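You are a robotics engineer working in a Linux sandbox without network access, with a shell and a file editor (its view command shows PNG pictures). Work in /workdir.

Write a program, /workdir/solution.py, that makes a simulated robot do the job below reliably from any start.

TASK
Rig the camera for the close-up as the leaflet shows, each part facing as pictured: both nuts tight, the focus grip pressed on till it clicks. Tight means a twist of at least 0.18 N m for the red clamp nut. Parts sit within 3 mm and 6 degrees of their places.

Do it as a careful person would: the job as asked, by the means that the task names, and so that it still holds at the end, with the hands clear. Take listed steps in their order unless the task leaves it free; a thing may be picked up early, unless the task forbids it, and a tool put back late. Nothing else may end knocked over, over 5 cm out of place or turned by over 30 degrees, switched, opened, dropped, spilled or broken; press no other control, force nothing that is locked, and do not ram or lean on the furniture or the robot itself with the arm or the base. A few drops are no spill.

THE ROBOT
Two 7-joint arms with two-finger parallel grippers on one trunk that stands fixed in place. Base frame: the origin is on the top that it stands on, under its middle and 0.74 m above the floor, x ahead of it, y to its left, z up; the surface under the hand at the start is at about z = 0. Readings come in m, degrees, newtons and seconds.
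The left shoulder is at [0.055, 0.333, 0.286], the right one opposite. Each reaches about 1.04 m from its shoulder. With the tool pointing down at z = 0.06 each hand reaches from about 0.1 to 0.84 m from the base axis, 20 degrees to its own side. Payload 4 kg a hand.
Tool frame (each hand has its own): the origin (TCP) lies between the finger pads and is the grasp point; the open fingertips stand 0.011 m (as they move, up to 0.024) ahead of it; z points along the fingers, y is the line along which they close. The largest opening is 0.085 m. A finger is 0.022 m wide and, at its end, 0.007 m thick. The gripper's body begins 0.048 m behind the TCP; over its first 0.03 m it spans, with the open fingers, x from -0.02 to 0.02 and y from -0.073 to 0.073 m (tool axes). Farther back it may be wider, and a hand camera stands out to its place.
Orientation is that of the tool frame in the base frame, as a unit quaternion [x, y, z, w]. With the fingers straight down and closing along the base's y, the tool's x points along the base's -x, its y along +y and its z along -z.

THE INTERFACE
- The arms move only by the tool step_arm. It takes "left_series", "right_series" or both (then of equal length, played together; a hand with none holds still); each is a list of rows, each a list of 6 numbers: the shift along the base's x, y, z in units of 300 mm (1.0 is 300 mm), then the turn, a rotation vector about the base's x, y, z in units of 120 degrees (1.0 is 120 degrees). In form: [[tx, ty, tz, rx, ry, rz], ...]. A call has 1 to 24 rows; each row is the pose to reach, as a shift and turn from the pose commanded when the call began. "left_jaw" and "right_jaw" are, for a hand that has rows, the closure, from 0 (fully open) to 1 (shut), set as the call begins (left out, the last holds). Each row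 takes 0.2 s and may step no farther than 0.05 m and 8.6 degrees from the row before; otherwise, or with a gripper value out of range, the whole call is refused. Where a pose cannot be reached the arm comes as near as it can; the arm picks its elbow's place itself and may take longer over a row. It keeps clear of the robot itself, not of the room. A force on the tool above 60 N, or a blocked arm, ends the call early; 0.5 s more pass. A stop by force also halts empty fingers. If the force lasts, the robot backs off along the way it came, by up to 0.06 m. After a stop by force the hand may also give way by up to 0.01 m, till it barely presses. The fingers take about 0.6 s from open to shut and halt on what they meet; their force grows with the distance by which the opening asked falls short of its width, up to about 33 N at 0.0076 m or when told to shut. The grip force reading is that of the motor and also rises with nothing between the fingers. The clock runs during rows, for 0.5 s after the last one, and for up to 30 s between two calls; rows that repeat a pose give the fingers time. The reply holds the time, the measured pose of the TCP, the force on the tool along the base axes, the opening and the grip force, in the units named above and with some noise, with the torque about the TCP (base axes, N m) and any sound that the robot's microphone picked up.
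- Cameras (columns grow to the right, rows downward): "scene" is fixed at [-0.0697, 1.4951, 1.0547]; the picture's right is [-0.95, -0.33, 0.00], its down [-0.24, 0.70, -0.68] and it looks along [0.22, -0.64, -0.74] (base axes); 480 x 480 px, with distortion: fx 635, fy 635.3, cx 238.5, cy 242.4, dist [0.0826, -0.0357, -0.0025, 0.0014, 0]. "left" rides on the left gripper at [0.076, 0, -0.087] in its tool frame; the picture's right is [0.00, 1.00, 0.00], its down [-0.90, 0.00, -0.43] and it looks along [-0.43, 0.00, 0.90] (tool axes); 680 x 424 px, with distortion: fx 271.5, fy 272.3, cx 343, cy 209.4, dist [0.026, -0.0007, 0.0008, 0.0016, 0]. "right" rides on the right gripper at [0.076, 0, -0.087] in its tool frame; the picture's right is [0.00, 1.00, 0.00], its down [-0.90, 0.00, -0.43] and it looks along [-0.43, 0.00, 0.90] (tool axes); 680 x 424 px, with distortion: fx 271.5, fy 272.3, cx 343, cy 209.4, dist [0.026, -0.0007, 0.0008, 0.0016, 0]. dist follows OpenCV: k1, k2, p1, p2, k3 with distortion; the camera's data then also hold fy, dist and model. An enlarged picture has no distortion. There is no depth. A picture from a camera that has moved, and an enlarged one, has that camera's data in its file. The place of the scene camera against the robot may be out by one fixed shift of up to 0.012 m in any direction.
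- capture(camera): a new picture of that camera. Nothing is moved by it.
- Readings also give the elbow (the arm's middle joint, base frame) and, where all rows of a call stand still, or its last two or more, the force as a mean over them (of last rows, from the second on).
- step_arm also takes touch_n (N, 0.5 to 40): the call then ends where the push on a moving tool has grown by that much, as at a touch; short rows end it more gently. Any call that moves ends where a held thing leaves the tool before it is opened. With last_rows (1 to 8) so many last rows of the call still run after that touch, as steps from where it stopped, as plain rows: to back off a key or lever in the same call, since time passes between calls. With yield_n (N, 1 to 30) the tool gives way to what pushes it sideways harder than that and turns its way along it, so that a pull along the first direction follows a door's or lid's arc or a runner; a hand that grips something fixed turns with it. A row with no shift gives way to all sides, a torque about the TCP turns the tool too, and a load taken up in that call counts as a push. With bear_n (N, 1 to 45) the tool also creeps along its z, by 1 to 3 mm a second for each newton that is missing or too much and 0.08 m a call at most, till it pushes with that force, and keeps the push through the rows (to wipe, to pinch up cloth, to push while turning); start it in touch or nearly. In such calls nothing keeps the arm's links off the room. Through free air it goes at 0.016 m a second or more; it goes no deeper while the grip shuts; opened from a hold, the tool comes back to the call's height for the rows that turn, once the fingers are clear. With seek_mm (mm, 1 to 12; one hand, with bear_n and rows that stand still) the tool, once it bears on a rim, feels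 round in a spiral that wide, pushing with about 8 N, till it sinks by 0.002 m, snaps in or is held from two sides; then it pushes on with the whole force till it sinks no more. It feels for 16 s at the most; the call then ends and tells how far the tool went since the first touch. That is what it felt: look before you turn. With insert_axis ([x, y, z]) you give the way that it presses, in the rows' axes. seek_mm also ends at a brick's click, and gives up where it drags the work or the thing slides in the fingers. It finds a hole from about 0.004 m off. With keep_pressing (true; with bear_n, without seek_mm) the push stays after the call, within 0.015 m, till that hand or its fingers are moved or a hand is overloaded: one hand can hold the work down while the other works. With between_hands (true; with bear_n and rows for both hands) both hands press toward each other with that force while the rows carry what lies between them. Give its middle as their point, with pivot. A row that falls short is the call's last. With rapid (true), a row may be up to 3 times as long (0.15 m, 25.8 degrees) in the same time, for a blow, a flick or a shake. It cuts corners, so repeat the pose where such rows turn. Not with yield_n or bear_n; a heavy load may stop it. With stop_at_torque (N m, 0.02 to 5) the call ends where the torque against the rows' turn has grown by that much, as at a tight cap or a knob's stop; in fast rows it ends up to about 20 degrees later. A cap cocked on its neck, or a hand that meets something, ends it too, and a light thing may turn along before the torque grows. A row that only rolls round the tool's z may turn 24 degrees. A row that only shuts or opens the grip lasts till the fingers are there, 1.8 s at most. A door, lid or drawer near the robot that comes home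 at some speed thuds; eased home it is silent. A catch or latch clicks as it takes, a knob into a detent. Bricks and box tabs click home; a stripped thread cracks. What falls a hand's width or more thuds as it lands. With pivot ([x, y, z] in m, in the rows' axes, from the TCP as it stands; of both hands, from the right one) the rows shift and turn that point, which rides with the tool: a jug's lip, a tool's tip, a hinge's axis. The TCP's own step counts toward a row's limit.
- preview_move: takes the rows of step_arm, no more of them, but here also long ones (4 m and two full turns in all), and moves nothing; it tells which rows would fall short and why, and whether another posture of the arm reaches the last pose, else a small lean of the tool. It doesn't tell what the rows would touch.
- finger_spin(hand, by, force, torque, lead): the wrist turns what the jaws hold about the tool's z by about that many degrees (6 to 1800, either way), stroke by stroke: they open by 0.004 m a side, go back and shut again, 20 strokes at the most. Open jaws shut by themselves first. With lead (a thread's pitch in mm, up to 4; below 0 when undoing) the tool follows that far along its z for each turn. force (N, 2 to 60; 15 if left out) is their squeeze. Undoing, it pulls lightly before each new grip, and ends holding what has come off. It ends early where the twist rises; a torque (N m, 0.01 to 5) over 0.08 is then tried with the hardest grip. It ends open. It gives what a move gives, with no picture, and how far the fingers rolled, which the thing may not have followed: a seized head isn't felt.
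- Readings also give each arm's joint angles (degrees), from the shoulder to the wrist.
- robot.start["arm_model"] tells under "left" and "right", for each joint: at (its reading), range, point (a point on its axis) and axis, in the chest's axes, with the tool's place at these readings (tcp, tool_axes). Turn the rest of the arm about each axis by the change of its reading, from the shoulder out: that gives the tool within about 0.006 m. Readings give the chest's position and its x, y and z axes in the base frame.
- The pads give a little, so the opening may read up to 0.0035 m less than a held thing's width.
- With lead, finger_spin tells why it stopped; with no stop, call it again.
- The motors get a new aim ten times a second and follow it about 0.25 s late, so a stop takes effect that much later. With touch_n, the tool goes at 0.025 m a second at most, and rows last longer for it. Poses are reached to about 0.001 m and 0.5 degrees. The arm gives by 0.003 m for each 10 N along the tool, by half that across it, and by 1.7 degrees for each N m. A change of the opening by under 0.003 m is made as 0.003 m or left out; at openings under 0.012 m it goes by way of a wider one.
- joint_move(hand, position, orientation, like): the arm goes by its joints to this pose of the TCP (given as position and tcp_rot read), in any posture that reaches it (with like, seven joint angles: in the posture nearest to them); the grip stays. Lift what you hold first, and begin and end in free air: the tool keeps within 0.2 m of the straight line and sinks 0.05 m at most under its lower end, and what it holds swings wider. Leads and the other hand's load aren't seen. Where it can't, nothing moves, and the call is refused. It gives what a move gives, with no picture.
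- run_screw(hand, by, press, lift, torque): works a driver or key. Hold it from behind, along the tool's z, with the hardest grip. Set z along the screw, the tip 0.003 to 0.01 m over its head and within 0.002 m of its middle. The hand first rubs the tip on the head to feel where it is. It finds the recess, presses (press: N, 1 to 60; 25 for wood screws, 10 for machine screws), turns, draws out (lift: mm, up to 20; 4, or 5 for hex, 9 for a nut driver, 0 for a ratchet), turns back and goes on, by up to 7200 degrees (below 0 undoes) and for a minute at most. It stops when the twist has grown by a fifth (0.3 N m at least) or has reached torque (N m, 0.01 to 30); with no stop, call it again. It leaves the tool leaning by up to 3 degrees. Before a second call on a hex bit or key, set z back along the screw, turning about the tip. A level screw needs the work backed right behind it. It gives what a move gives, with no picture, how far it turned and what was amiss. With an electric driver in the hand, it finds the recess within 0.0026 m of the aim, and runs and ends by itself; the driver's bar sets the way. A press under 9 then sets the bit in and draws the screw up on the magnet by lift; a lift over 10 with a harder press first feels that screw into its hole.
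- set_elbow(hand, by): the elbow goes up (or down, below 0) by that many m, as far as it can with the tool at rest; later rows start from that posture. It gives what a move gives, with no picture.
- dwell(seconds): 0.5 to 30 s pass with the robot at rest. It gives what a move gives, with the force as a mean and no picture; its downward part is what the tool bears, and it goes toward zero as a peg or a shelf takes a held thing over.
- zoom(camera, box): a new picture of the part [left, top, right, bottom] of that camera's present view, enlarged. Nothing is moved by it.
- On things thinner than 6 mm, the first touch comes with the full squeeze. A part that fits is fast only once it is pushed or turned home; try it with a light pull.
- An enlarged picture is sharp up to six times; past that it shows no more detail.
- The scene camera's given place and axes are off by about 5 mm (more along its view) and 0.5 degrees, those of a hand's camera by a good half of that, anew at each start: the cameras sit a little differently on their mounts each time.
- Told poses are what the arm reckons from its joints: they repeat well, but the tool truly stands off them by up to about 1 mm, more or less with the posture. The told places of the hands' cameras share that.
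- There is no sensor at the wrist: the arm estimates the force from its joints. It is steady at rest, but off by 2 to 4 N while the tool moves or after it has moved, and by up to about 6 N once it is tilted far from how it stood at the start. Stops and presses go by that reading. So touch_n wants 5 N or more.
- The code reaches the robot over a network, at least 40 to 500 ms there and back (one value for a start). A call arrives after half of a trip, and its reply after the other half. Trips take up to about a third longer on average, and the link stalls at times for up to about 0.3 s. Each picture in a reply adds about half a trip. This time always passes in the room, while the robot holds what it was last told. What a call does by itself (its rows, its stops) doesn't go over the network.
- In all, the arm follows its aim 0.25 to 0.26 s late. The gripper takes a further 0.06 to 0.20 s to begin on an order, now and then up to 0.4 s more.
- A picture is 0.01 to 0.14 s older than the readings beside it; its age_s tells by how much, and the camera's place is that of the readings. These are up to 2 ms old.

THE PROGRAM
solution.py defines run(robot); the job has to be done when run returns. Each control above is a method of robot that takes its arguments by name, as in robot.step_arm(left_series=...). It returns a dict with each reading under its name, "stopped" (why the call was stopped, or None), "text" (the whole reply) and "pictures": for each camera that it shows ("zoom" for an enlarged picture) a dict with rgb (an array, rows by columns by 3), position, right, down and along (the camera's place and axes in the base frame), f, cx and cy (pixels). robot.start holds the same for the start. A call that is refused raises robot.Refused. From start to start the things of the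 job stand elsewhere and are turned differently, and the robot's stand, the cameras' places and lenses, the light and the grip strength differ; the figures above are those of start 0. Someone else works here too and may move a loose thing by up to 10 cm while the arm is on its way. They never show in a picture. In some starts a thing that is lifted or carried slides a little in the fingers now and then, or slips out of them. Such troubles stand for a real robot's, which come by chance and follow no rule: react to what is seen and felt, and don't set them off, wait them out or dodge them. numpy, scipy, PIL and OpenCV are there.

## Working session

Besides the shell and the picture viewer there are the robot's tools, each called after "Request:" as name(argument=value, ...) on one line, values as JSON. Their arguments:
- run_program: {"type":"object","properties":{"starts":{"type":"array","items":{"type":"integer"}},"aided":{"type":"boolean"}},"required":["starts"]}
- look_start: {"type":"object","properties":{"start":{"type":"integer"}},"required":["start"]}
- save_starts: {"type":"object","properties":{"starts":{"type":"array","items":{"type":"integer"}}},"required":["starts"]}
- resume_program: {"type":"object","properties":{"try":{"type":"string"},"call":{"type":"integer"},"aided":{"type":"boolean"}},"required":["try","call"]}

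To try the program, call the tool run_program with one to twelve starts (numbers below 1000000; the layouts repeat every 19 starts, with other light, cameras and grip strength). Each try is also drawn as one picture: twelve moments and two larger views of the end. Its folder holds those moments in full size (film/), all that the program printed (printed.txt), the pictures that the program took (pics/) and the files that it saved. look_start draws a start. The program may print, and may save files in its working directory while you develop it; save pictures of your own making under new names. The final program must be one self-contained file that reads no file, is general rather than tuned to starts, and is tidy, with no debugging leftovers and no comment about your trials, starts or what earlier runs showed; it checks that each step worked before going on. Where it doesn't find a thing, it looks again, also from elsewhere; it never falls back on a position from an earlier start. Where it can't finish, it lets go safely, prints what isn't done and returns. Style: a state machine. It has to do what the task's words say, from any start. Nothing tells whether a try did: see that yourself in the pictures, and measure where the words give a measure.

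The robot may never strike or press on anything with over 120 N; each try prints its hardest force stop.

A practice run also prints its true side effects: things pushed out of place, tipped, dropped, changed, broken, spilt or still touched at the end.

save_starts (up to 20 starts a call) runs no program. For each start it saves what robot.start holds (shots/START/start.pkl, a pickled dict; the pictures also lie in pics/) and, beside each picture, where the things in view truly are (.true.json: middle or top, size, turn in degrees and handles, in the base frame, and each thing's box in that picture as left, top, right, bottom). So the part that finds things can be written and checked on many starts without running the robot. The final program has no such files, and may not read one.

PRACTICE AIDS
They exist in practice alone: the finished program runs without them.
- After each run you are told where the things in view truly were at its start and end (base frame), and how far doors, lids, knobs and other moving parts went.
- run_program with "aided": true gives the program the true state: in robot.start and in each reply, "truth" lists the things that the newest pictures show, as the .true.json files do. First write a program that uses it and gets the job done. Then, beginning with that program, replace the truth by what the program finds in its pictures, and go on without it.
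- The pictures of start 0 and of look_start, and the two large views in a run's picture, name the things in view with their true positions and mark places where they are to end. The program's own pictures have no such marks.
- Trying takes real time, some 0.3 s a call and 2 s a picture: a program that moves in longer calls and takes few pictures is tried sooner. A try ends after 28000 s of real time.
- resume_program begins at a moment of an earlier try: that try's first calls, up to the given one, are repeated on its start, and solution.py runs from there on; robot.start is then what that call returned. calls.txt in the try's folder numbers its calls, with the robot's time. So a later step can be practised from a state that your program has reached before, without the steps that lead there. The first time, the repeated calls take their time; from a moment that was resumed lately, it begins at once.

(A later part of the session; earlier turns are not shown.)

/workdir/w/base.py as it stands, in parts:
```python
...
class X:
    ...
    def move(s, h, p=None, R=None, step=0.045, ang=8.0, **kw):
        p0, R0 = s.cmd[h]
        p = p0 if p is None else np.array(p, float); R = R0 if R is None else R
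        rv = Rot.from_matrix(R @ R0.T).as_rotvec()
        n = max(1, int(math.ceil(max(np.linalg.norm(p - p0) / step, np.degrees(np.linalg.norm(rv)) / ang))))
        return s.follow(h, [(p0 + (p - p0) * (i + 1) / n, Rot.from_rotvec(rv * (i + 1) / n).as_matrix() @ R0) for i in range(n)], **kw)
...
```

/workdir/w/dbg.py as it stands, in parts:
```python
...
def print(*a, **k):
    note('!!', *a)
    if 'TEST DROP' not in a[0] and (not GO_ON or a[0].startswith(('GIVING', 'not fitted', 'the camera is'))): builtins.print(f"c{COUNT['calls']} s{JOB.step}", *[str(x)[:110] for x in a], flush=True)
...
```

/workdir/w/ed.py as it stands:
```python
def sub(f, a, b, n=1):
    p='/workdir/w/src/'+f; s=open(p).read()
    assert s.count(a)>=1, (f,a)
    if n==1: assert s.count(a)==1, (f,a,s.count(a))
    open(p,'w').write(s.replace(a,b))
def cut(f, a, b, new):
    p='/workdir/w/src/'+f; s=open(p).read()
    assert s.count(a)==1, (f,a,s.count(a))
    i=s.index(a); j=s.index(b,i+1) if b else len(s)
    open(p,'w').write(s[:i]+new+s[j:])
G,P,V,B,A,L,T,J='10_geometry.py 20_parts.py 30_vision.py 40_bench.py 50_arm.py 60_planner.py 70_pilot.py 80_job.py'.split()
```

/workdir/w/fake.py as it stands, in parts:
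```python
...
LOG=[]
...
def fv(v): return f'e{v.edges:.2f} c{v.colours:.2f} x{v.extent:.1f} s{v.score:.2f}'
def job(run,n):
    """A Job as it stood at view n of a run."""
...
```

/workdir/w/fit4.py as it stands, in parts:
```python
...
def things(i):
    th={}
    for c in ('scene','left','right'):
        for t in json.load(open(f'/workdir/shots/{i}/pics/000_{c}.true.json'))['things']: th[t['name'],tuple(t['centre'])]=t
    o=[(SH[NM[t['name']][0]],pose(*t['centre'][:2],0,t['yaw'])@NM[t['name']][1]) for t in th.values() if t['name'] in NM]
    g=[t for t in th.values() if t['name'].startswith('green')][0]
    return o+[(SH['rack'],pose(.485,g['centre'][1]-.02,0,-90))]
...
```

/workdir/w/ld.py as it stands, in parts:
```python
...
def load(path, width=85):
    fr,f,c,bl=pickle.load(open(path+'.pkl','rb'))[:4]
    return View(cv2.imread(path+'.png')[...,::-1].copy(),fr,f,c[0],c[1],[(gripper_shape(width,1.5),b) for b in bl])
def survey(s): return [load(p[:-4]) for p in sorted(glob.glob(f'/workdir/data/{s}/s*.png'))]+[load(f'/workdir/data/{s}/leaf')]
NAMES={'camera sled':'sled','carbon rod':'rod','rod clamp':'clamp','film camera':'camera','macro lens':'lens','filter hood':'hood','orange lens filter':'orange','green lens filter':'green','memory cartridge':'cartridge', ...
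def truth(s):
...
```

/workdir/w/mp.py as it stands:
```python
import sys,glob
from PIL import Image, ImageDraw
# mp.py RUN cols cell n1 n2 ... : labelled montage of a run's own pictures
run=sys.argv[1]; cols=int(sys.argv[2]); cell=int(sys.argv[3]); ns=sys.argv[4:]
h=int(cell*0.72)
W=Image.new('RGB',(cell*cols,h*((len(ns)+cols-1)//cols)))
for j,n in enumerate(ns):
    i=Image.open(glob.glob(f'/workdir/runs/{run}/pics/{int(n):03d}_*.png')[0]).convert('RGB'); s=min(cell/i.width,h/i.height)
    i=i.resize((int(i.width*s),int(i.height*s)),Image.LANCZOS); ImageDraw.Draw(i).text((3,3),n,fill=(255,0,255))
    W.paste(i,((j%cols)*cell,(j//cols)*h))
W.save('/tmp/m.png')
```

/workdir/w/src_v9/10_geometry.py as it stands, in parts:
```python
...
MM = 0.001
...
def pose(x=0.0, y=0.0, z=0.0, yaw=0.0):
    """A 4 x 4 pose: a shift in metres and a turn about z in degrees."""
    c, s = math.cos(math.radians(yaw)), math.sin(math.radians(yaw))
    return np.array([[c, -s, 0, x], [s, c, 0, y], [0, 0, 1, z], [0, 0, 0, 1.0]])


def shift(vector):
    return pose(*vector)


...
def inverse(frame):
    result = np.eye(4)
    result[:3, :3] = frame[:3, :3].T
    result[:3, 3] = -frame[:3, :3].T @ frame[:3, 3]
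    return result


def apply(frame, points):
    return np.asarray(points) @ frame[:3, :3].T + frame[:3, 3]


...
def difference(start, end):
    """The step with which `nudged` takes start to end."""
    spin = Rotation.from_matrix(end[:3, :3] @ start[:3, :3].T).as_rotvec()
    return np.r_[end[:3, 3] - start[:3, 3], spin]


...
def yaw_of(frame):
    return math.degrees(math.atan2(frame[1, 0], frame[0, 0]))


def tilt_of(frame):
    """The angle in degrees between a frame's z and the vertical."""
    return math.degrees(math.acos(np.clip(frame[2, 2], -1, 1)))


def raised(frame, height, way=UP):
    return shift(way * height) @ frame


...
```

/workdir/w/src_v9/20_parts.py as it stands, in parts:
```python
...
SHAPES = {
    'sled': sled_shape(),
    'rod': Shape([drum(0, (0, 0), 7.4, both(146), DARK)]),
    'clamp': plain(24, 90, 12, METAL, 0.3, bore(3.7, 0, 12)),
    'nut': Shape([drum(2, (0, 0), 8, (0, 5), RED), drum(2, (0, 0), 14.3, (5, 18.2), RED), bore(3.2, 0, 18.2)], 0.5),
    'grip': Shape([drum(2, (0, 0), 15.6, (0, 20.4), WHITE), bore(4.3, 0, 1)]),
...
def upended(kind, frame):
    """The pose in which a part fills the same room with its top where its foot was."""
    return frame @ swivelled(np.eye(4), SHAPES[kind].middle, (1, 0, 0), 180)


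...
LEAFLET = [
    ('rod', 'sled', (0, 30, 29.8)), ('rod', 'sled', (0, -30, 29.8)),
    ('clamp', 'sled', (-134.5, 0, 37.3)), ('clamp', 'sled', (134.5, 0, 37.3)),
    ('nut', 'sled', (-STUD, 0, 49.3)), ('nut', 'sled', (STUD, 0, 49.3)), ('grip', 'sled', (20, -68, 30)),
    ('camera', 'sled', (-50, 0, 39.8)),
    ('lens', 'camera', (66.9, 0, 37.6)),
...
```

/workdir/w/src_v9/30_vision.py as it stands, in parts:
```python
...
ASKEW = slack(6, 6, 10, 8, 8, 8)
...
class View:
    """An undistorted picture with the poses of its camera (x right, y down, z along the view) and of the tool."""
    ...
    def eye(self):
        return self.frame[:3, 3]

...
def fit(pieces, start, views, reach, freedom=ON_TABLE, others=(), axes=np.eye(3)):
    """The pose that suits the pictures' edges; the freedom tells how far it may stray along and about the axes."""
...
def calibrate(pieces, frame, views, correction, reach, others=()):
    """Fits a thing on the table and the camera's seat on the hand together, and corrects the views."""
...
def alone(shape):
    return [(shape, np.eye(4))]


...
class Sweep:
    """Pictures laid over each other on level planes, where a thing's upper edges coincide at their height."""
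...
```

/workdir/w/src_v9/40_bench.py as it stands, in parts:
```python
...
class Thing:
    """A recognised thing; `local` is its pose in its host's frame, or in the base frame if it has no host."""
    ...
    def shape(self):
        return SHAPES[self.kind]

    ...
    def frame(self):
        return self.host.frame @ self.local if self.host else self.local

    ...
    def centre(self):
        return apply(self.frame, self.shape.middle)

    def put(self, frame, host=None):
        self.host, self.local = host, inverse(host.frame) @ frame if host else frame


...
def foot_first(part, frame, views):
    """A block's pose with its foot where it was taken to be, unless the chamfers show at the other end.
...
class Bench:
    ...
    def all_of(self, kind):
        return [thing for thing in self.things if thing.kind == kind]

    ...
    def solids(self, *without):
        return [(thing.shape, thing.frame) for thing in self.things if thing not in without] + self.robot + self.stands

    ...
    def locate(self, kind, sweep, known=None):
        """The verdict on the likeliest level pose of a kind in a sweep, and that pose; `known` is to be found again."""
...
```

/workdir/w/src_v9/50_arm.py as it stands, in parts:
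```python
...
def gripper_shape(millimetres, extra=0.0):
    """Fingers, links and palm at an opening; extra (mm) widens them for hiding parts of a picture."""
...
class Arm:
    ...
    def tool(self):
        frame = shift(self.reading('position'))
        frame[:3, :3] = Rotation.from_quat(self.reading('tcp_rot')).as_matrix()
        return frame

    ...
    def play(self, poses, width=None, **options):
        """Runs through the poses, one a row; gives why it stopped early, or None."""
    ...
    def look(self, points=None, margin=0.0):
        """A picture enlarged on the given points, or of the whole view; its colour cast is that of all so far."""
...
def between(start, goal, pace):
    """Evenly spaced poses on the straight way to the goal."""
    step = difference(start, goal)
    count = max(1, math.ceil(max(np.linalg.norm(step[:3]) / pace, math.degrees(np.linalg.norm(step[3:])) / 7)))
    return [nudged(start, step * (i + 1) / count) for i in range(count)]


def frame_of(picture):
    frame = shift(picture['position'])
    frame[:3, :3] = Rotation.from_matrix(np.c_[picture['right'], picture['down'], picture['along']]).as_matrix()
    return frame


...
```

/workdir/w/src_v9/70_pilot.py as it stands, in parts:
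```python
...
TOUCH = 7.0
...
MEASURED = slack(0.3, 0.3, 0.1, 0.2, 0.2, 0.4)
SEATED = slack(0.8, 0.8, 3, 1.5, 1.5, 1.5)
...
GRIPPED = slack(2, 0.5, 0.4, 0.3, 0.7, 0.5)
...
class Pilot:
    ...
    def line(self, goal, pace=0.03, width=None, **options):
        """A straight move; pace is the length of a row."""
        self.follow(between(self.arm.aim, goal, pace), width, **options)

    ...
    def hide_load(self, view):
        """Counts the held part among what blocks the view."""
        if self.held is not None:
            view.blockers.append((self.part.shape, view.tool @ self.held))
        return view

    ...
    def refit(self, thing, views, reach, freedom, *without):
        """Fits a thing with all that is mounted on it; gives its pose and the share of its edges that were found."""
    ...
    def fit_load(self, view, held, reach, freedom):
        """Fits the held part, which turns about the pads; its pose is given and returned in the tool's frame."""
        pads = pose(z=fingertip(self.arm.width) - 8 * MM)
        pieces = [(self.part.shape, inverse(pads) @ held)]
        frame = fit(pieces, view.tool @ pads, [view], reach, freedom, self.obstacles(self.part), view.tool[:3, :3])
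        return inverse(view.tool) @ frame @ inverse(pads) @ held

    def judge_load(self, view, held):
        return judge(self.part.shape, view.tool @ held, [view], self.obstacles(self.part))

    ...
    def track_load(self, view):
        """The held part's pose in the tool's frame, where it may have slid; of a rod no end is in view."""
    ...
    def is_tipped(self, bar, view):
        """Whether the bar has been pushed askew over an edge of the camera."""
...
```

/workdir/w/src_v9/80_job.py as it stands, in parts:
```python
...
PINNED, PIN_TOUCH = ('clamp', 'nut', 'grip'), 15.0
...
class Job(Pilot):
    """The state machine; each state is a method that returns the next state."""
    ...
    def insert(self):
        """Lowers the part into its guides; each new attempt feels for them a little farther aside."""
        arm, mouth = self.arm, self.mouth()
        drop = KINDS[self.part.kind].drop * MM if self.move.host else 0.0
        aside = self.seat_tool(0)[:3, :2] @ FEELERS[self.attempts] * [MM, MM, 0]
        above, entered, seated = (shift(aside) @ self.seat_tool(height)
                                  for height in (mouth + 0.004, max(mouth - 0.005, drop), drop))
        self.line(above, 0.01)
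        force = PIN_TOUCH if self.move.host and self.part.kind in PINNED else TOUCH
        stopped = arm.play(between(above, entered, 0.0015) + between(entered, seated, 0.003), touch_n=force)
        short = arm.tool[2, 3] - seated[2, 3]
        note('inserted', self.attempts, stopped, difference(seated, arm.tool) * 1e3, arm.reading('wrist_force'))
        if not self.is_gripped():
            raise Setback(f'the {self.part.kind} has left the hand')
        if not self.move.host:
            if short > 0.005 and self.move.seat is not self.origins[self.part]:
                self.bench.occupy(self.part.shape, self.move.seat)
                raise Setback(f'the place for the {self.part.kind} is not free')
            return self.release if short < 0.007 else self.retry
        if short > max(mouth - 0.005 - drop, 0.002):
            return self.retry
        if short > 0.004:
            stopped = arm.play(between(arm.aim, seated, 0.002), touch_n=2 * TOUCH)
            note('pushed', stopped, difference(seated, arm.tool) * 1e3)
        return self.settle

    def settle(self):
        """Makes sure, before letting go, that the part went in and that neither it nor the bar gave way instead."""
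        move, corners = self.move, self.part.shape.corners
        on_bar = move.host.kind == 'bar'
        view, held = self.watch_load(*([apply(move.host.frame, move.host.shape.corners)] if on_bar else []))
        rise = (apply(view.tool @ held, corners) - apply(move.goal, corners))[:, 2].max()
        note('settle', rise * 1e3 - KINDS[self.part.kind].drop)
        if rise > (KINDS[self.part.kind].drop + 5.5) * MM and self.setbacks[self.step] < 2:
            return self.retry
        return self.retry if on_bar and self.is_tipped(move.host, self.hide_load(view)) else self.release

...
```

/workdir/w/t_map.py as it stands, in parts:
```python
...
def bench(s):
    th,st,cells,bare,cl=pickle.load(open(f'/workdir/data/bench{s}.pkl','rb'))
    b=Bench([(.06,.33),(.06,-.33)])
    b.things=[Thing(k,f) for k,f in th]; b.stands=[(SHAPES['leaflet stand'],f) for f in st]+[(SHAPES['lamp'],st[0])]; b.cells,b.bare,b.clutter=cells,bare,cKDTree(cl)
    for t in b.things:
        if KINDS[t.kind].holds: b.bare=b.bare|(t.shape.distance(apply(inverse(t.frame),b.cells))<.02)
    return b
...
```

```bash
cd /workdir && sed -n 150,246p w/src/50_arm.py; sed -n 60,289p w/src/30_vision.py; cat w/t_or.py | head -40
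```

```text
        if width is not None:
            options[f'{self.side}_jaw'] = float(np.clip(1 - width / FULL_OPENING, 0, 1))
        for first in range(0, len(poses), 20):
            way = [self.aim] + poses[first:first + 20]
            steps = [difference(self.aim, goal) for goal in way[1:]]
            rows = [np.r_[step[:3] / 0.3, np.degrees(step[3:]) / 120].tolist() for step in steps]
            reply = self.link.call('step_arm', **{f'{self.side}_series': rows}, **options)
            distance, angle = apart(self.tool, way[-1])
            if "row's line" in (reply['stopped'] or ''):
                passed = [self.aim] + [at for ends in zip(way, way[1:]) for at in between(*ends, 0.5 * MM)]
                self.aim = min(passed, key=lambda at: np.linalg.norm(at[:3, 3] - self.reading('position')))
                return TOUCHED
            if reply['stopped'] or 'out of reach' in reply['text']:
                self.forget_aim()
                if reply['stopped'] or distance > 6 * MM or angle > 4:
                    return reply['stopped'] or 'its pose is out of reach'
            elif np.linalg.norm(self.reading('wrist_force')) > 12:
                self.aim = way[-1]
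            elif distance > 4 * MM or angle > 2:
                self.forget_aim()
            else:
                self.samples += 1
                self.aim = nudged(way[-1], difference(way[-1], self.tool) * max(1 / self.samples, 0.15))
        return None

    def forget_aim(self):
        """Rows count from the commanded pose; after a stop the measured pose is all that is known of it."""
        self.aim, self.samples = self.tool, 1

    def set_width(self, width):
        return self.play([self.aim], width)

    def raise_elbow(self):
        posture = self.posture(self.tool)
        sag = posture[1][2] - self.reading('elbow')[2] if posture else 0.0
        if sag > 0.07:
            self.link.call('set_elbow', hand=self.side, by=float(sag))

    def is_twisted(self):
        """Whether the shoulder or the wrist has drifted far out of the posture that plans are made for."""
        posture, joints = self.posture(self.tool), self.reading('joint angles')
        return abs(joints[2]) > 80 or joints[5] < 0 or bool(posture) and abs(joints[0] - posture[0][0]) > 70

    def untwist(self, tool):
        self.link.call('joint_move', hand=self.side, position=tool[:3, 3].tolist(), like=self.posture(tool)[0].tolist(),
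                       orientation=Rotation.from_matrix(tool[:3, :3]).as_quat().tolist())
        self.forget_aim()

    def look(self, points=None, margin=0.0):
        """A picture enlarged on the given points, or of the whole view; its colour cast is that of all so far."""
        size = np.array(self.lens['rgb'].shape[1::-1])
        low, high = np.zeros(2), size
        if points is not None:
            wide = View(self.lens['rgb'], self.tool @ self.mount, self.lens['f'], self.lens['cx'], self.lens['cy'])
            pixels = np.clip(wide.project(points), 0, size)
            pad = margin * wide.f / np.linalg.norm(points.mean(0) - wide.eye) + 4
            low, high = np.maximum(pixels.min(0) - pad, 0), np.minimum(pixels.max(0) + pad, size)
            half = size / 2 * np.clip(((high - low) / size).max(), 0.2, 1)
            middle = np.clip((low + high) / 2, half, size - half)
            low, high = middle - half, middle + half
        window = [int(round(value)) for value in (*low, *high)]
        picture = self.link.call('zoom', camera=self.side, box=window)['pictures']['zoom']
        tool = frame_of(picture) @ inverse(self.told_mount)
        view = View(picture['rgb'], tool @ self.mount, picture['f'], picture['cx'], picture['cy'],
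                    [(gripper_shape(round(self.width / MM), 1.5), tool)], tool)
        self.casts.append(unit(view.grey))
        view.grey = np.median(self.casts, 0) * np.linalg.norm(view.grey)
        return view


def between(start, goal, pace):
    """Evenly spaced poses on the straight way to the goal."""
    step = difference(start, goal)
    count = max(1, math.ceil(max(np.linalg.norm(step[:3]) / pace, math.degrees(np.linalg.norm(step[3:])) / 7)))
    return [nudged(start, step * (i + 1) / count) for i in range(count)]


def frame_of(picture):
    frame = shift(picture['position'])
    frame[:3, :3] = Rotation.from_matrix(np.c_[picture['right'], picture['down'], picture['along']]).as_matrix()
    return frame


class Link:
    """The robot, its latest reply and the sounds that it has heard."""

    def __init__(self, robot):
        self.robot, self.reply, self.heard = robot, robot.start, ''

    def call(self, name, **arguments):
        try:
            reply = getattr(self.robot, name)(**arguments)
        except self.robot.Refused as refusal:
            raise Setback(f'{name} was refused: {refusal}') from None
        self.reply = {**self.reply, **reply}
        self.heard += reply['text'].partition('heard:')[2].partition('\n')[0]
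        return reply
        self.rgb, self.frame, self.f, self.centre, self.tool = rgb, frame, f, np.array([cx, cy]), tool
        self.size = np.array(rgb.shape[1::-1])
        self.blockers = list(blockers)
        self.tensors = {}

    @property
    def eye(self):
        return self.frame[:3, 3]

    @cached_property
    def grey(self):
        """The table's colour in this picture."""
        points = TABLE_POINTS[self.sees(TABLE_POINTS)]
        colours = sample(self.rgb, self.project(points)[None])[0] if len(points) else np.zeros((0, 3))
        colours = colours[(np.ptp(colours, axis=1) < 0.3 * colours.max(1)) & (colours.min(1) > 70)]
        return np.median(colours, 0).astype(np.float32) if len(colours) > 8 else np.full(3, 150, np.float32)

    @cached_property
    def open_area(self):
        """A coarse mask (one cell for 4 x 4 pixels) of what no blocker hides."""
        pixels = np.stack(np.meshgrid(*(np.arange(1.5, n, 4) for n in self.size)), -1)
        rays, free = self.rays(pixels.reshape(-1, 2)), np.ones(pixels.shape[:2], bool)
        for shape, frame in self.blockers:
            free &= np.isinf(shape.cast(apply(inverse(frame), self.eye), rays @ frame[:3, :3])[0]).reshape(free.shape)
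        return cv2.erode(np.float32(free), np.ones((3, 3)), borderValue=0)

    def project(self, points):
        local = (points - self.eye) @ self.frame[:3, :3]
        return local[..., :2] / np.maximum(local[..., 2:], 1e-6) * self.f + self.centre

    def rays(self, pixels):
        local = (np.asarray(pixels, float) - self.centre) / self.f
        return unit(np.concatenate([local, np.ones_like(local[..., :1])], -1) @ self.frame[:3, :3].T)

    def inside(self, pixels, margin=2):
        return ((pixels > margin) & (pixels < self.size - 1 - margin)).all(-1)

    def sees(self, points, others=()):
        """Which points are in the picture and not behind a blocker or one of the (shape, pose) pairs."""
        seen = self.inside(self.project(points))
        seen[seen] = ~hidden(self.eye, points[seen], self.blockers + list(others))
        return seen

    def colours(self, points):
        """The points' colours against the table's: as seen, and two guesses at what a burnt-out colour really is."""
        seen = sample(self.rgb, self.project(points)[None])[0].astype(np.float32)
        less_glare = np.maximum(2 * seen - 255, 0)
        return np.array([seen / self.grey,
                         np.where(seen.max(1, keepdims=True) > 250, less_glare / self.grey.mean(), seen / self.grey),
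                         np.where(seen[:, :1] > 248, less_glare * [1.25, 1, 1], seen) / self.grey])

    def tensor(self, blur):
        if blur not in self.tensors:
            self.tensors[blur] = structure(self.rgb, blur)
        return self.tensors[blur]


def hidden(eye, points, solids):
    """Which points lie behind one of the (shape, pose) pairs as seen from the eye."""
    result = np.zeros(len(points), bool)
    if not len(points):
        return result
    rays, distance = unit(points - eye), np.linalg.norm(points - eye, axis=1)
    for shape, frame in solids:
        toward = apply(frame, shape.middle) - eye
        if toward @ toward - (rays @ toward).max() ** 2 < shape.radius ** 2:
            result |= shape.cast(apply(inverse(frame), eye), rays @ frame[:3, :3])[0] < distance - 0.6 * MM
    return result


@dataclass
class Edges:
    """Model edge points in one view and the picture's edges near each; offsets are in metres."""
    view: View
    points: np.ndarray
    normals: np.ndarray
    offsets: np.ndarray
    weights: np.ndarray
    pixel: float
    spacing: float

    @property
    def matched(self):
        tolerance = max(1.2 * self.pixel, 0.45 * MM)
        return np.minimum((self.weights * (np.abs(self.offsets) < tolerance)).max(1) * 2, 1)


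def find_edges(view, shape, frame, reach, others=()):
    if not view.inside(view.project(apply(frame, np.vstack([shape.corners, shape.middle]))), -60).any():
        return None
    pixel = np.linalg.norm(apply(frame, shape.middle) - view.eye) / view.f
    spacing = max(2.5 * pixel, shape.radius / 70)
    points, along = shape.outline(apply(inverse(frame), view.eye), spacing)
    points, along = apply(frame, points), along @ frame[:3, :3].T
    seen = view.sees(points, others)
    points, along = points[seen], along[seen]
    if not len(points):
        return None
    normals = unit(np.cross(along, points - view.eye))
    pixels = view.project(points)
    tangent = unit(view.project(points + along * MM) - pixels)
    across = tangent[:, ::-1] * [1, -1]
    per_metre = ((view.project(points + normals * MM) - pixels) * across).sum(1) / MM
    blur = 1.6 if reach > 14 * pixel else 0.8
    half = int(min(max(reach / pixel, 4), 90) / blur) + 1
    steps = np.arange(-half, half + 1) * blur
    line = pixels[:, None] + across[:, None] * steps[None, :, None]
    strength = np.mean([edge_strength(sample(view.tensor(blur), line + tangent[:, None] * k * blur),
                                      across[:, :1], across[:, 1:]) for k in (-2, 0, 2)], axis=0)
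    before, at, after = strength[:, :-2], strength[:, 1:-1], strength[:, 2:]
    peak = (at > before) & (at >= after) & (at > 0.006)
    fine = (before - after) / (2 * np.minimum(before - 2 * at + after, -1e-9))
    weights = np.where(peak, at ** 2 / (at ** 2 + 0.03 ** 2) + np.minimum(at, 0.3), 0)
    offsets = (steps[1:-1] + np.where(peak, fine, 0) * blur) / per_metre[:, None]
    best = np.argsort(-weights, axis=1)[:, :6]
    return Edges(view, points, normals, *(np.take_along_axis(v, best, 1) for v in (offsets, weights)), pixel, spacing)


def solve_edges(found, slopes, prior_slopes, prior_gaps, reach):
    """The parameter step that lays the model edges on the picture's, matching ever more strictly."""
    slopes = np.vstack(slopes)
    offsets, weights = (np.vstack([getattr(e, key) for e in found]) for key in ('offsets', 'weights'))
    floor = np.concatenate([np.full(len(e.points), max(0.8 * e.pixel, 0.22 * MM)) for e in found])
    step = np.zeros(slopes.shape[1])
    for spread in np.geomspace(reach / 2, max(reach / 8, 0.2 * MM), 8):
        sigma = np.maximum(spread, floor)
        gaps = offsets - (slopes @ step)[:, None]
        match = weights * np.exp(-0.5 * (gaps / sigma[:, None]) ** 2)
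        match /= match.sum(1, keepdims=True) + 0.15
        trust = 1 / (6 * floor) ** 2
        normal = (slopes.T * (match.sum(1) * trust)) @ slopes + prior_slopes.T @ prior_slopes
        step = np.linalg.solve(normal, slopes.T @ ((match * offsets).sum(1) * trust) + prior_slopes.T @ prior_gaps)
    return step


def shrinking(reach):
    """Ever smaller search distances, ending near a millimetre."""
    return np.geomspace(reach, min(reach, 1.2 * MM), 2 + int(math.log2(max(reach / (2 * MM), 1))))


def slopes_about(edges, origin):
    return np.c_[edges.normals, np.cross(edges.points - origin, edges.normals)]


def edges_of(pieces, frame, views, reach, others):
    """The edges of a rigid set of (shape, pose within the frame) pieces, which may hide each other."""
    placed = [(shape, frame @ offset) for shape, offset in pieces]
    found = (find_edges(view, *piece, reach, placed[:i] + placed[i + 1:] + list(others))
             for view in views for i, piece in enumerate(placed))
    return [edges for edges in found if edges]


def fit(pieces, start, views, reach, freedom=ON_TABLE, others=(), axes=np.eye(3)):
    """The pose that suits the pictures' edges; the freedom tells how far it may stray along and about the axes."""
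    frame, prior = start, np.kron(np.eye(2), axes.T) / freedom[:, None]
    for distance in shrinking(reach):
        found = edges_of(pieces, frame, views, distance, others)
        if found:
            slopes = [slopes_about(e, frame[:3, 3]) for e in found]
            frame = nudged(frame, solve_edges(found, slopes, prior, prior @ difference(frame, start), distance))
    return frame


def calibrate(pieces, frame, views, correction, reach, others=()):
    """Fits a thing on the table and the camera's seat on the hand together, and corrects the views."""
    start = frame
    prior = np.diag(1 / np.r_[ON_TABLE, [2.5 * MM] * 3, [math.radians(0.35)] * 3])
    for distance in [reach, *shrinking(reach), 1.2 * MM]:
        found = edges_of(pieces, frame, views, distance, others)
        if not found:
            break
        slopes = [np.c_[slopes_about(e, frame[:3, 3]),
                        -slopes_about(e, e.view.eye) @ np.kron(np.eye(2), e.view.frame[:3, :3])] for e in found]
        gaps = np.r_[difference(frame, start), difference(correction, np.eye(4))]
        step = solve_edges(found, slopes, prior, prior @ gaps, distance)
        frame, change = nudged(frame, step[:6]), nudged(np.eye(4), step[6:])
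        correction = correction @ change
        for view in views:
            view.frame = view.frame @ change
    return frame, correction


def alone(shape):
    return [(shape, np.eye(4))]


@dataclass
class Verdict:
    """How well pictures bear out a pose: the shares of edges and colours found, and how much was in view.

    The evidence grows with each edge found and shrinks with each one missed, which tells look-alike poses apart.
    """
    edges: float = 0.0
    colours: float = 0.0
    extent: float = 0.0
    evidence: float = 0.0

    @property
    def score(self):
        return self.edges * (0.3 + 0.7 * self.colours) * self.extent / (self.extent + 0.1)


def judge(shape, frame, views, others=()):
    edges, colours, weights, extent, evidence = [], {}, [], 0.0, 0.0
    skin = apply(frame, shape.probe)
    for view in views:
        found = find_edges(view, shape, frame, MM, others)
        if found is None:
            continue
        rays = unit(skin - view.eye)
        depth, face = shape.cast(apply(inverse(frame), view.eye), rays @ frame[:3, :3])
        front = np.abs(depth - np.linalg.norm(skin - view.eye, axis=1)) < MM
        seen = front & view.sees(skin, others)
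        if not seen.any():
            continue
        share = seen.sum() / front.sum()
        extent += share
        edges.append(found.matched.mean())
        evidence += (found.matched - 0.35).sum() * found.spacing
        weights.append(share ** 2 / max(found.pixel, MM))
        observed, tints = view.colours(skin[seen]), shape.tints[face[seen]]
        for tint in set(tints):
            colours.setdefault(tint, []).append(likeness(observed[:, tints == tint], tint).max(0))
    if not edges:
        return Verdict()
    colours = [np.concatenate(values) for values in colours.values()]
    colour = np.average([c.mean() for c in colours], weights=[len(c) ** 0.5 for c in colours])
    return Verdict(np.average(edges, weights=weights), colour, extent, evidence * (0.3 + 0.7 * colour))


exec(open('/workdir/w/fake.py').read())
def pic(run,n):
    f=f'/workdir/runs/{run}/pics/{n}_zoom'; d=json.load(open(f+'.json'))
    return View(cv2.imread(f+'.png')[...,::-1].copy(),frame_of(d),d['f'],d['cx'],d['cy'])
if __name__=='__main__':
  for ns in ((473,475),(484,488),(478,480,482)):
    vs=[pic('029_start96',n) for n in ns]
    sh=SHAPES['orange']; sw=Sweep(vs,(0.45,0.32),(0.53,0.40),.16); b=Bench([(.06,.33),(.06,-.33)]); b.fallen={'orange'}
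    v,f=b.locate('orange',sw); f,_=calibrate(alone(sh),f,vs,np.eye(4),4*MM)
    print(ns,fv(v),fv(judge(sh,f,vs)),[fv(judge(sh,f,[w])) for w in vs],apply(f,sh.middle)*1e3)
    for w in vs:
        p=w.project(apply(f,np.array([[0.003*np.sign(f[2,0]),0,.07]])))[0].astype(int); print('   ',w.rgb[p[1],p[0]],w.grey)
```

```bash
cd /workdir && cat > w/t_dif.py <<'EOF'
exec(open('/workdir/w/t_or.py').read().split("if __name__")[0])
run='031_start112'
j=Job(Rob(112%19)); arm=j.arms[0]
ns=sorted(int(os.path.basename(f).split('_')[0]) for f in glob.glob(f'/workdir/runs/{run}/pics/*zoom.png'))
def V(n,corr,width):
    f=f'/workdir/runs/{run}/pics/{n:03d}_zoom'; d=json.load(open(f+'.json')); tool=frame_of(d)@inverse(told)
    return View(cv2.imread(f+'.png')[...,::-1].copy(),frame_of(d)@corr,d['f'],d['cx'],d['cy'],[(gripper_shape(round(width/MM),1.5),tool)],tool)
told=arm.told_mount
vs=[V(n,np.eye(4),.085) for n in ns[:16]]
fr,corr=calibrate(alone(SHAPES['sled']),pose(.370,.06,0,-90),vs,np.eye(4),8*MM)
print(fr[:3,3]*1e3,yaw_of(fr),difference(np.eye(4),corr)*1e3)
b=j.bench; b.things=[Thing('sled',fr)]
for k,h,at in LEAFLET[:-1]: b.things.append(Thing(k,shift(np.array(at)*MM),b.all_of(h)[0]))
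vs=[V(n,corr,.085) for n in (969,972,974,1008,1010,1012)]
for k in ('camera','bar','floodlight'):
    t=b.all_of(k)[0]; f,sh=j.refit(t,vs,2*MM,SEATED); print(k,round(sh,2),difference(t.frame,f)*1e3); t.put(f,t.host)
fl=b.all_of('floodlight')[0]; goal=fl.frame@shift(np.array(LEAFLET[-1][2])*MM)
j.part=Thing('diffuser',goal); b.things.append(j.part)
j.link.reply={**j.link.reply,'left_grip_width':.043}
v=V(1069,corr,.06); v2=V(1066,corr,.085); b.fallen.add('diffuser')
ver,f=b.locate('diffuser',Sweep([v,v2],(.13,-.2),(.3,-.07),.16)); f=foot_first(j.part,f,[v,v2]); print(fv(ver),f[:3,3]*1e3,f[:3,2])
v=V(1073,corr,.043); held=j.fit_load(v,inverse(v.tool)@f,3*MM,GRIPPED); j.held=held
if (V(1082,corr,.043).tool@held)[2,2]<0: j.held=held=upended('diffuser',held)
print('held',held[:3,3]*1e3,np.degrees(Rotation.from_matrix(held[:3,:3]).as_rotvec()))
for n in (1073,1078,1082,1086):
    v=V(n,corr,.043); h=j.track_load(v); o=inverse(goal)@v.tool@h
    print(n,'lean',round(180-tilt_of(v.tool)),fv(j.judge_load(v,h)),'vs goal',o[:3,3]*1e3,np.degrees(Rotation.from_matrix(o[:3,:3]).as_rotvec()).round(1), o[:3,2])
    f=fit(alone(j.part.shape),v.tool@h,[v],2*MM,ASKEW,b.solids(j.part)); o=inverse(goal)@f; print('    free',o[:3,3]*1e3,o[:3,2])
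    if n==1082:
        v=j.hide_load(v); f,sh=j.refit(fl,[v],1.5*MM,MEASURED); print('   host',sh,difference(fl.frame,f)*1e3, j.is_tipped(b.all_of('bar')[0],v),LOG[-1])
    j.held=h
EOF
python3 - <<'EOF'
import re
s=open('/workdir/w/ld.py').read(); print(s[:900])
EOF
python3 -c "
import os,glob,json
exec(open('/workdir/w/t_dif.py').read())"
```

```text
import re
import glob, pickle, json, os, sys, time
src=''.join(open(f).read() for f in sorted(glob.glob('/workdir/w/src/*.py')))
exec(compile(src,'/tmp/all.py','exec')); open('/tmp/all.py','w').write(src)
np.set_printoptions(precision=3,suppress=True,linewidth=170)
def load(path, width=85):
    fr,f,c,bl=pickle.load(open(path+'.pkl','rb'))[:4]
    return View(cv2.imread(path+'.png')[...,::-1].copy(),fr,f,c[0],c[1],[(gripper_shape(width,1.5),b) for b in bl])
def survey(s): return [load(p[:-4]) for p in sorted(glob.glob(f'/workdir/data/{s}/s*.png'))]+[load(f'/workdir/data/{s}/leaf')]
NAMES={'camera sled':'sled','carbon rod':'rod','rod clamp':'clamp','film camera':'camera','macro lens':'lens','filter hood':'hood','orange lens filter':'orange','green lens filter':'green','memory cartridge':'cartridge','camera battery':'battery','accessory bar':'bar','little monitor':'monitor','camera microph
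[369.393  60.58   -0.01 ] -89.97483883429406 [-2.264  0.098 -0.965 -5.768  1.939 -0.35 ]
camera 0.71 [-0.116 -0.163  1.37  -5.207  0.043  8.065]
bar 0.75 [ 0.125  0.265  0.144  6.721 -2.511  1.326]
floodlight 0.79 [-0.005  0.093  0.01   3.039  1.331  0.333]
e0.98 c0.96 x2.0 s0.91 [ 131.853 -137.301    2.637] [ 1.    -0.004  0.   ]
held [30.801  0.172 60.829] [   0.059 -135.017    0.258]
1073 lean 45 e0.99 c0.91 x1.0 s0.85 vs goal [ 208.866 -300.831 -129.673] [-69.1  69.7  68.7] [ 0.009  1.    -0.004]
    free [ 208.918 -300.844 -129.675] [ 0.006  1.    -0.008]
1078 lean 46 e0.95 c0.30 x1.0 s0.44 vs goal [ 0.371 -0.462 60.824] [-0.2 -1.3 -0. ] [-0.022  0.004  1.   ]
    free [ 0.289 -0.465 60.884] [-0.032  0.003  0.999]
1082 lean 46 e0.91 c0.31 x1.0 s0.43 vs goal [ 1.919 -0.288 45.2  ] [ 0.1 -1.  -0. ] [-0.017 -0.002  1.   ]
    free [ 2.004 -0.185 45.185] [-0.041 -0.011  0.999]
   host 0.8319707054026897 [-0.126  0.013 -0.035 -0.913 -0.744 -0.301] False ('bar', np.float64(0.7801596035161794), np.float64(0.774606612890851), (np.float64(0.0004456631059701792), 0.21819154950334457))
1086 lean 45 e0.95 c0.08 x0.4 s0.26 vs goal [ 2.752 -0.229  1.816] [-0.1 -0.4 -0. ] [-0.007  0.001  1.   ]
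    free [ 2.684 -0.794  1.64 ] [0.062 0.002 0.998]
```

```bash
cd /workdir && python3 w/mp.py 031_start112 4 400 359 365 384 386 389 393 417 419 421 424 428 432 435 440 448 465 519 565 613 636 648 650 654 674 681 686 689 694
```

```text
(no output)
```

View /tmp/m.png

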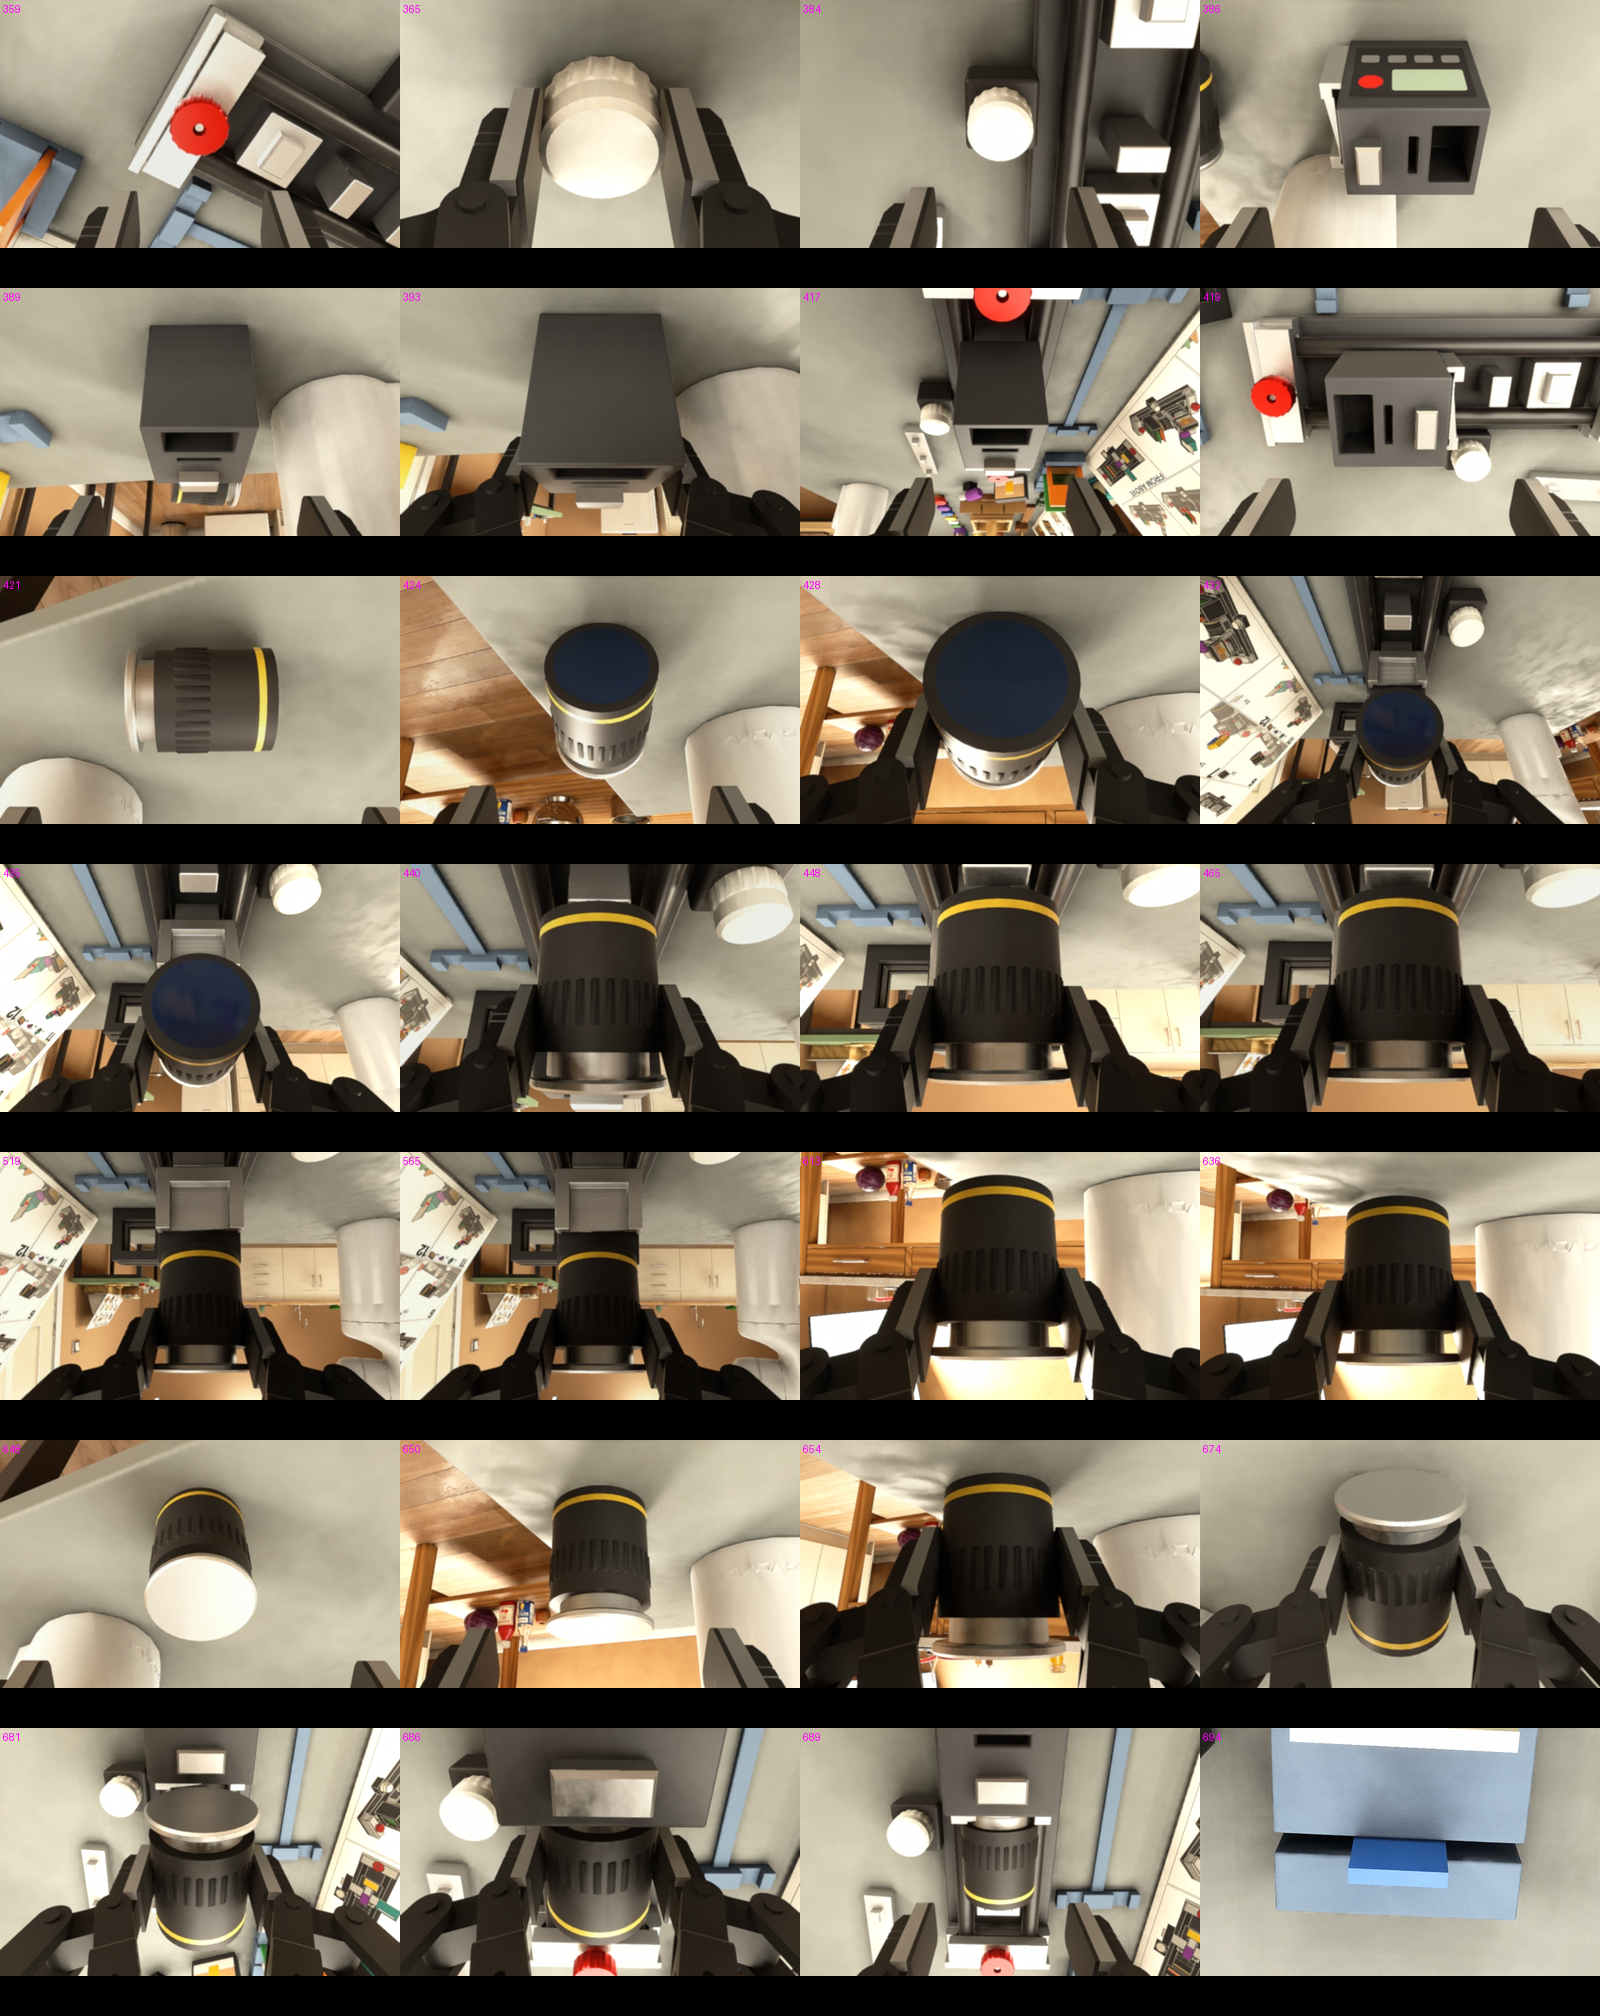

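```bash
cd /workdir && cat > /tmp/e1.py <<'EOF'
exec(open('/workdir/w/ed.py').read())
sub(J,'''        self.line(above, 0.01)
        force = PIN_TOUCH if self.move.host and self.part.kind in PINNED else TOUCH
        stopped = arm.play(between(above, entered, 0.0015) + between(entered, seated, 0.003), touch_n=force)
''','''        self.line(above, 0.01)
        poses = between(above, entered, 0.0015) + between(entered, seated, 0.003)
        if self.move.host and self.move.host.kind == 'floodlight':
            if not self.enters_freely(entered):
                return self.retry
            poses = between(arm.aim, seated, 0.003)
        stopped = arm.play(poses, touch_n=PIN_TOUCH if self.move.host and self.part.kind in PINNED else TOUCH)
''')
sub(J,'''    def settle(self):''','''    def enters_freely(self, entered):
        """Goes into the floodlight's slot by sight, since the bar under it would tip before a touch is felt."""
        bar = self.move.host.host
        for tool in (entered, raised(entered, -5 * MM)):
            if self.arm.play(between(self.arm.aim, tool, 0.0015), touch_n=TOUCH):
                return False
            view = self.look(np.vstack([apply(thing.frame, thing.shape.corners) for thing in (bar, self.move.host)]))
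            if self.is_tipped(bar, self.hide_load(view)):
                return False
        return True

    def settle(self):''')
EOF
python3 /tmp/e1.py; cat > w/t_tip.py <<'EOF'
exec(open('/workdir/w/fake.py').read())
for run in sys.argv[1:]:
    out=[]
    for p in sorted(glob.glob(f'/workdir/runs/{run}/my/*.pkl')):
        d=pickle.load(open(p,'rb'))[4]; n=int(p[-7:-4])
        if d['step']==18 and d['state'] in ('align','settle','insert') and d['held'] is not None:
            j=job(run,n)
            if np.linalg.norm((j.v.tool@j.held)[:2,3]-j.bench.all_of('floodlight')[0].centre[:2])>.03: continue
            v=j.hide_load(j.v); r=j.is_tipped(j.bench.all_of('bar')[0],v); l=LOG[-1]
            out.append(f"{n}{d['state'][0]} l{180-tilt_of(v.tool):.0f} {l[1]:.2f}/{l[2]:.2f}/{l[3][1]:.1f}{' TIPPED' if r else ''}")
    print(run,' | '.join(out),flush=True)
EOF
(python3 w/t_tip.py $(cd runs; ls -d 026_* 025_*) > /tmp/p1.txt 2>&1 & python3 w/t_tip.py $(cd runs; ls -d 028_* 027_* 024_*) > /tmp/p2.txt 2>&1; wait); cat /tmp/p1.txt /tmp/p2.txt | grep "/" | cut -c1-260
```

```text
025_start49 299a l0 0.86/0.85/0.2 | 300s l1 0.95/0.97/0.3 | 310a l1 0.90/0.90/0.4 | 311s l1 0.95/0.95/0.2
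025_start50 258a l41 0.86/0.87/0.4 | 259s l41 0.90/0.90/0.2
025_start52 251a l1 0.82/0.82/0.3 | 252s l1 0.97/0.97/0.5
025_start53 251a l1 0.84/0.82/0.5 | 252s l0 0.96/0.98/0.4
025_start54 240a l1 0.88/0.90/0.7 | 241s l0 0.94/0.97/0.5
025_start57 385a l0 0.80/0.80/0.3 | 386s l0 0.97/0.97/0.3
025_start58 225a l1 0.89/0.93/0.4 | 226s l1 0.91/0.92/0.5
025_start60 263a l44 0.79/0.79/0.1 | 264s l45 0.81/0.82/0.3
026_start62 184a l0 0.91/0.94/0.3 | 185s l1 0.92/0.96/0.4
026_start63 222a l1 0.85/0.86/0.2 | 223s l1 0.94/0.95/0.4
026_start64 199a l1 0.88/0.89/0.3 | 200s l1 0.93/0.96/0.2
026_start65 194a l0 0.92/0.92/0.2 | 195s l1 0.95/0.97/0.2
026_start66 193a l0 0.88/0.90/0.5 | 194s l0 0.95/0.98/0.8
026_start67 198a l0 0.91/0.93/0.5 | 199s l0 0.97/0.97/0.4
026_start68 228a l1 0.90/0.91/0.4 | 229s l1 0.93/0.94/0.5
026_start69 193a l0 0.90/0.89/0.3 | 194s l0 0.93/0.96/0.5
026_start70 195a l0 0.85/0.85/0.2 | 196s l1 0.95/0.97/0.3
026_start71 190a l0 0.92/0.93/0.4 | 191s l1 0.95/0.97/0.4
026_start72 198a l0 0.70/0.78/0.6 | 199s l1 0.94/0.94/0.5
027_start73 186a l45 0.79/0.81/0.5 | 187s l45 0.83/0.82/0.6
027_start75 201a l45 0.81/0.79/0.2 | 202s l45 0.80/0.79/0.4
027_start77 250a l0 0.93/0.92/0.4 | 251s l1 0.91/0.97/0.5
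027_start79 306a l46 0.80/0.80/0.3 | 307a l46 0.79/0.80/0.3 | 308a l46 0.78/0.78/0.2 | 309a l46 0.79/0.80/0.2 | 310a l46 0.79/0.79/0.2 | 311s l46 0.77/0.80/0.9 | 321a l1 0.82/0.81/0.8 | 322s l1 0.95/0.92/0.4
027_start81 212a l45 0.82/0.82/0.3 | 213s l45 0.84/0.88/0.3
027_start82 174a l0 0.92/0.92/0.3 | 175s l1 0.94/0.95/0.9
027_start83 174a l1 0.88/0.89/0.2 | 175s l1 0.93/0.94/0.4
028_start85 64a l1 0.88/0.89/0.4 | 65s l1 0.92/0.93/0.3
028_start86 65a l0 0.91/0.92/0.4 | 66s l0 0.96/0.97/0.4
028_start87 74a l1 0.90/0.93/0.4 | 75s l1 0.92/0.94/0.2
028_start88 65a l0 0.92/0.91/0.2 | 66s l0 0.95/0.97/0.3
028_start89 67a l1 0.92/0.93/0.4 | 68s l0 0.92/0.97/0.5
028_start90 65a l0 0.91/0.93/0.2 | 66s l1 0.97/0.97/0.5
028_start91 64a l1 0.77/0.81/0.2 | 65s l1 0.96/0.97/0.4
028_start92 75a l0 0.96/0.96/0.2 | 76s l0 0.94/0.97/0.5
028_start93 70a l1 0.89/0.90/0.4 | 71s l1 0.94/0.96/0.5
028_start94 68a l1 0.89/0.92/0.5 | 69s l0 0.94/0.95/1.1
```

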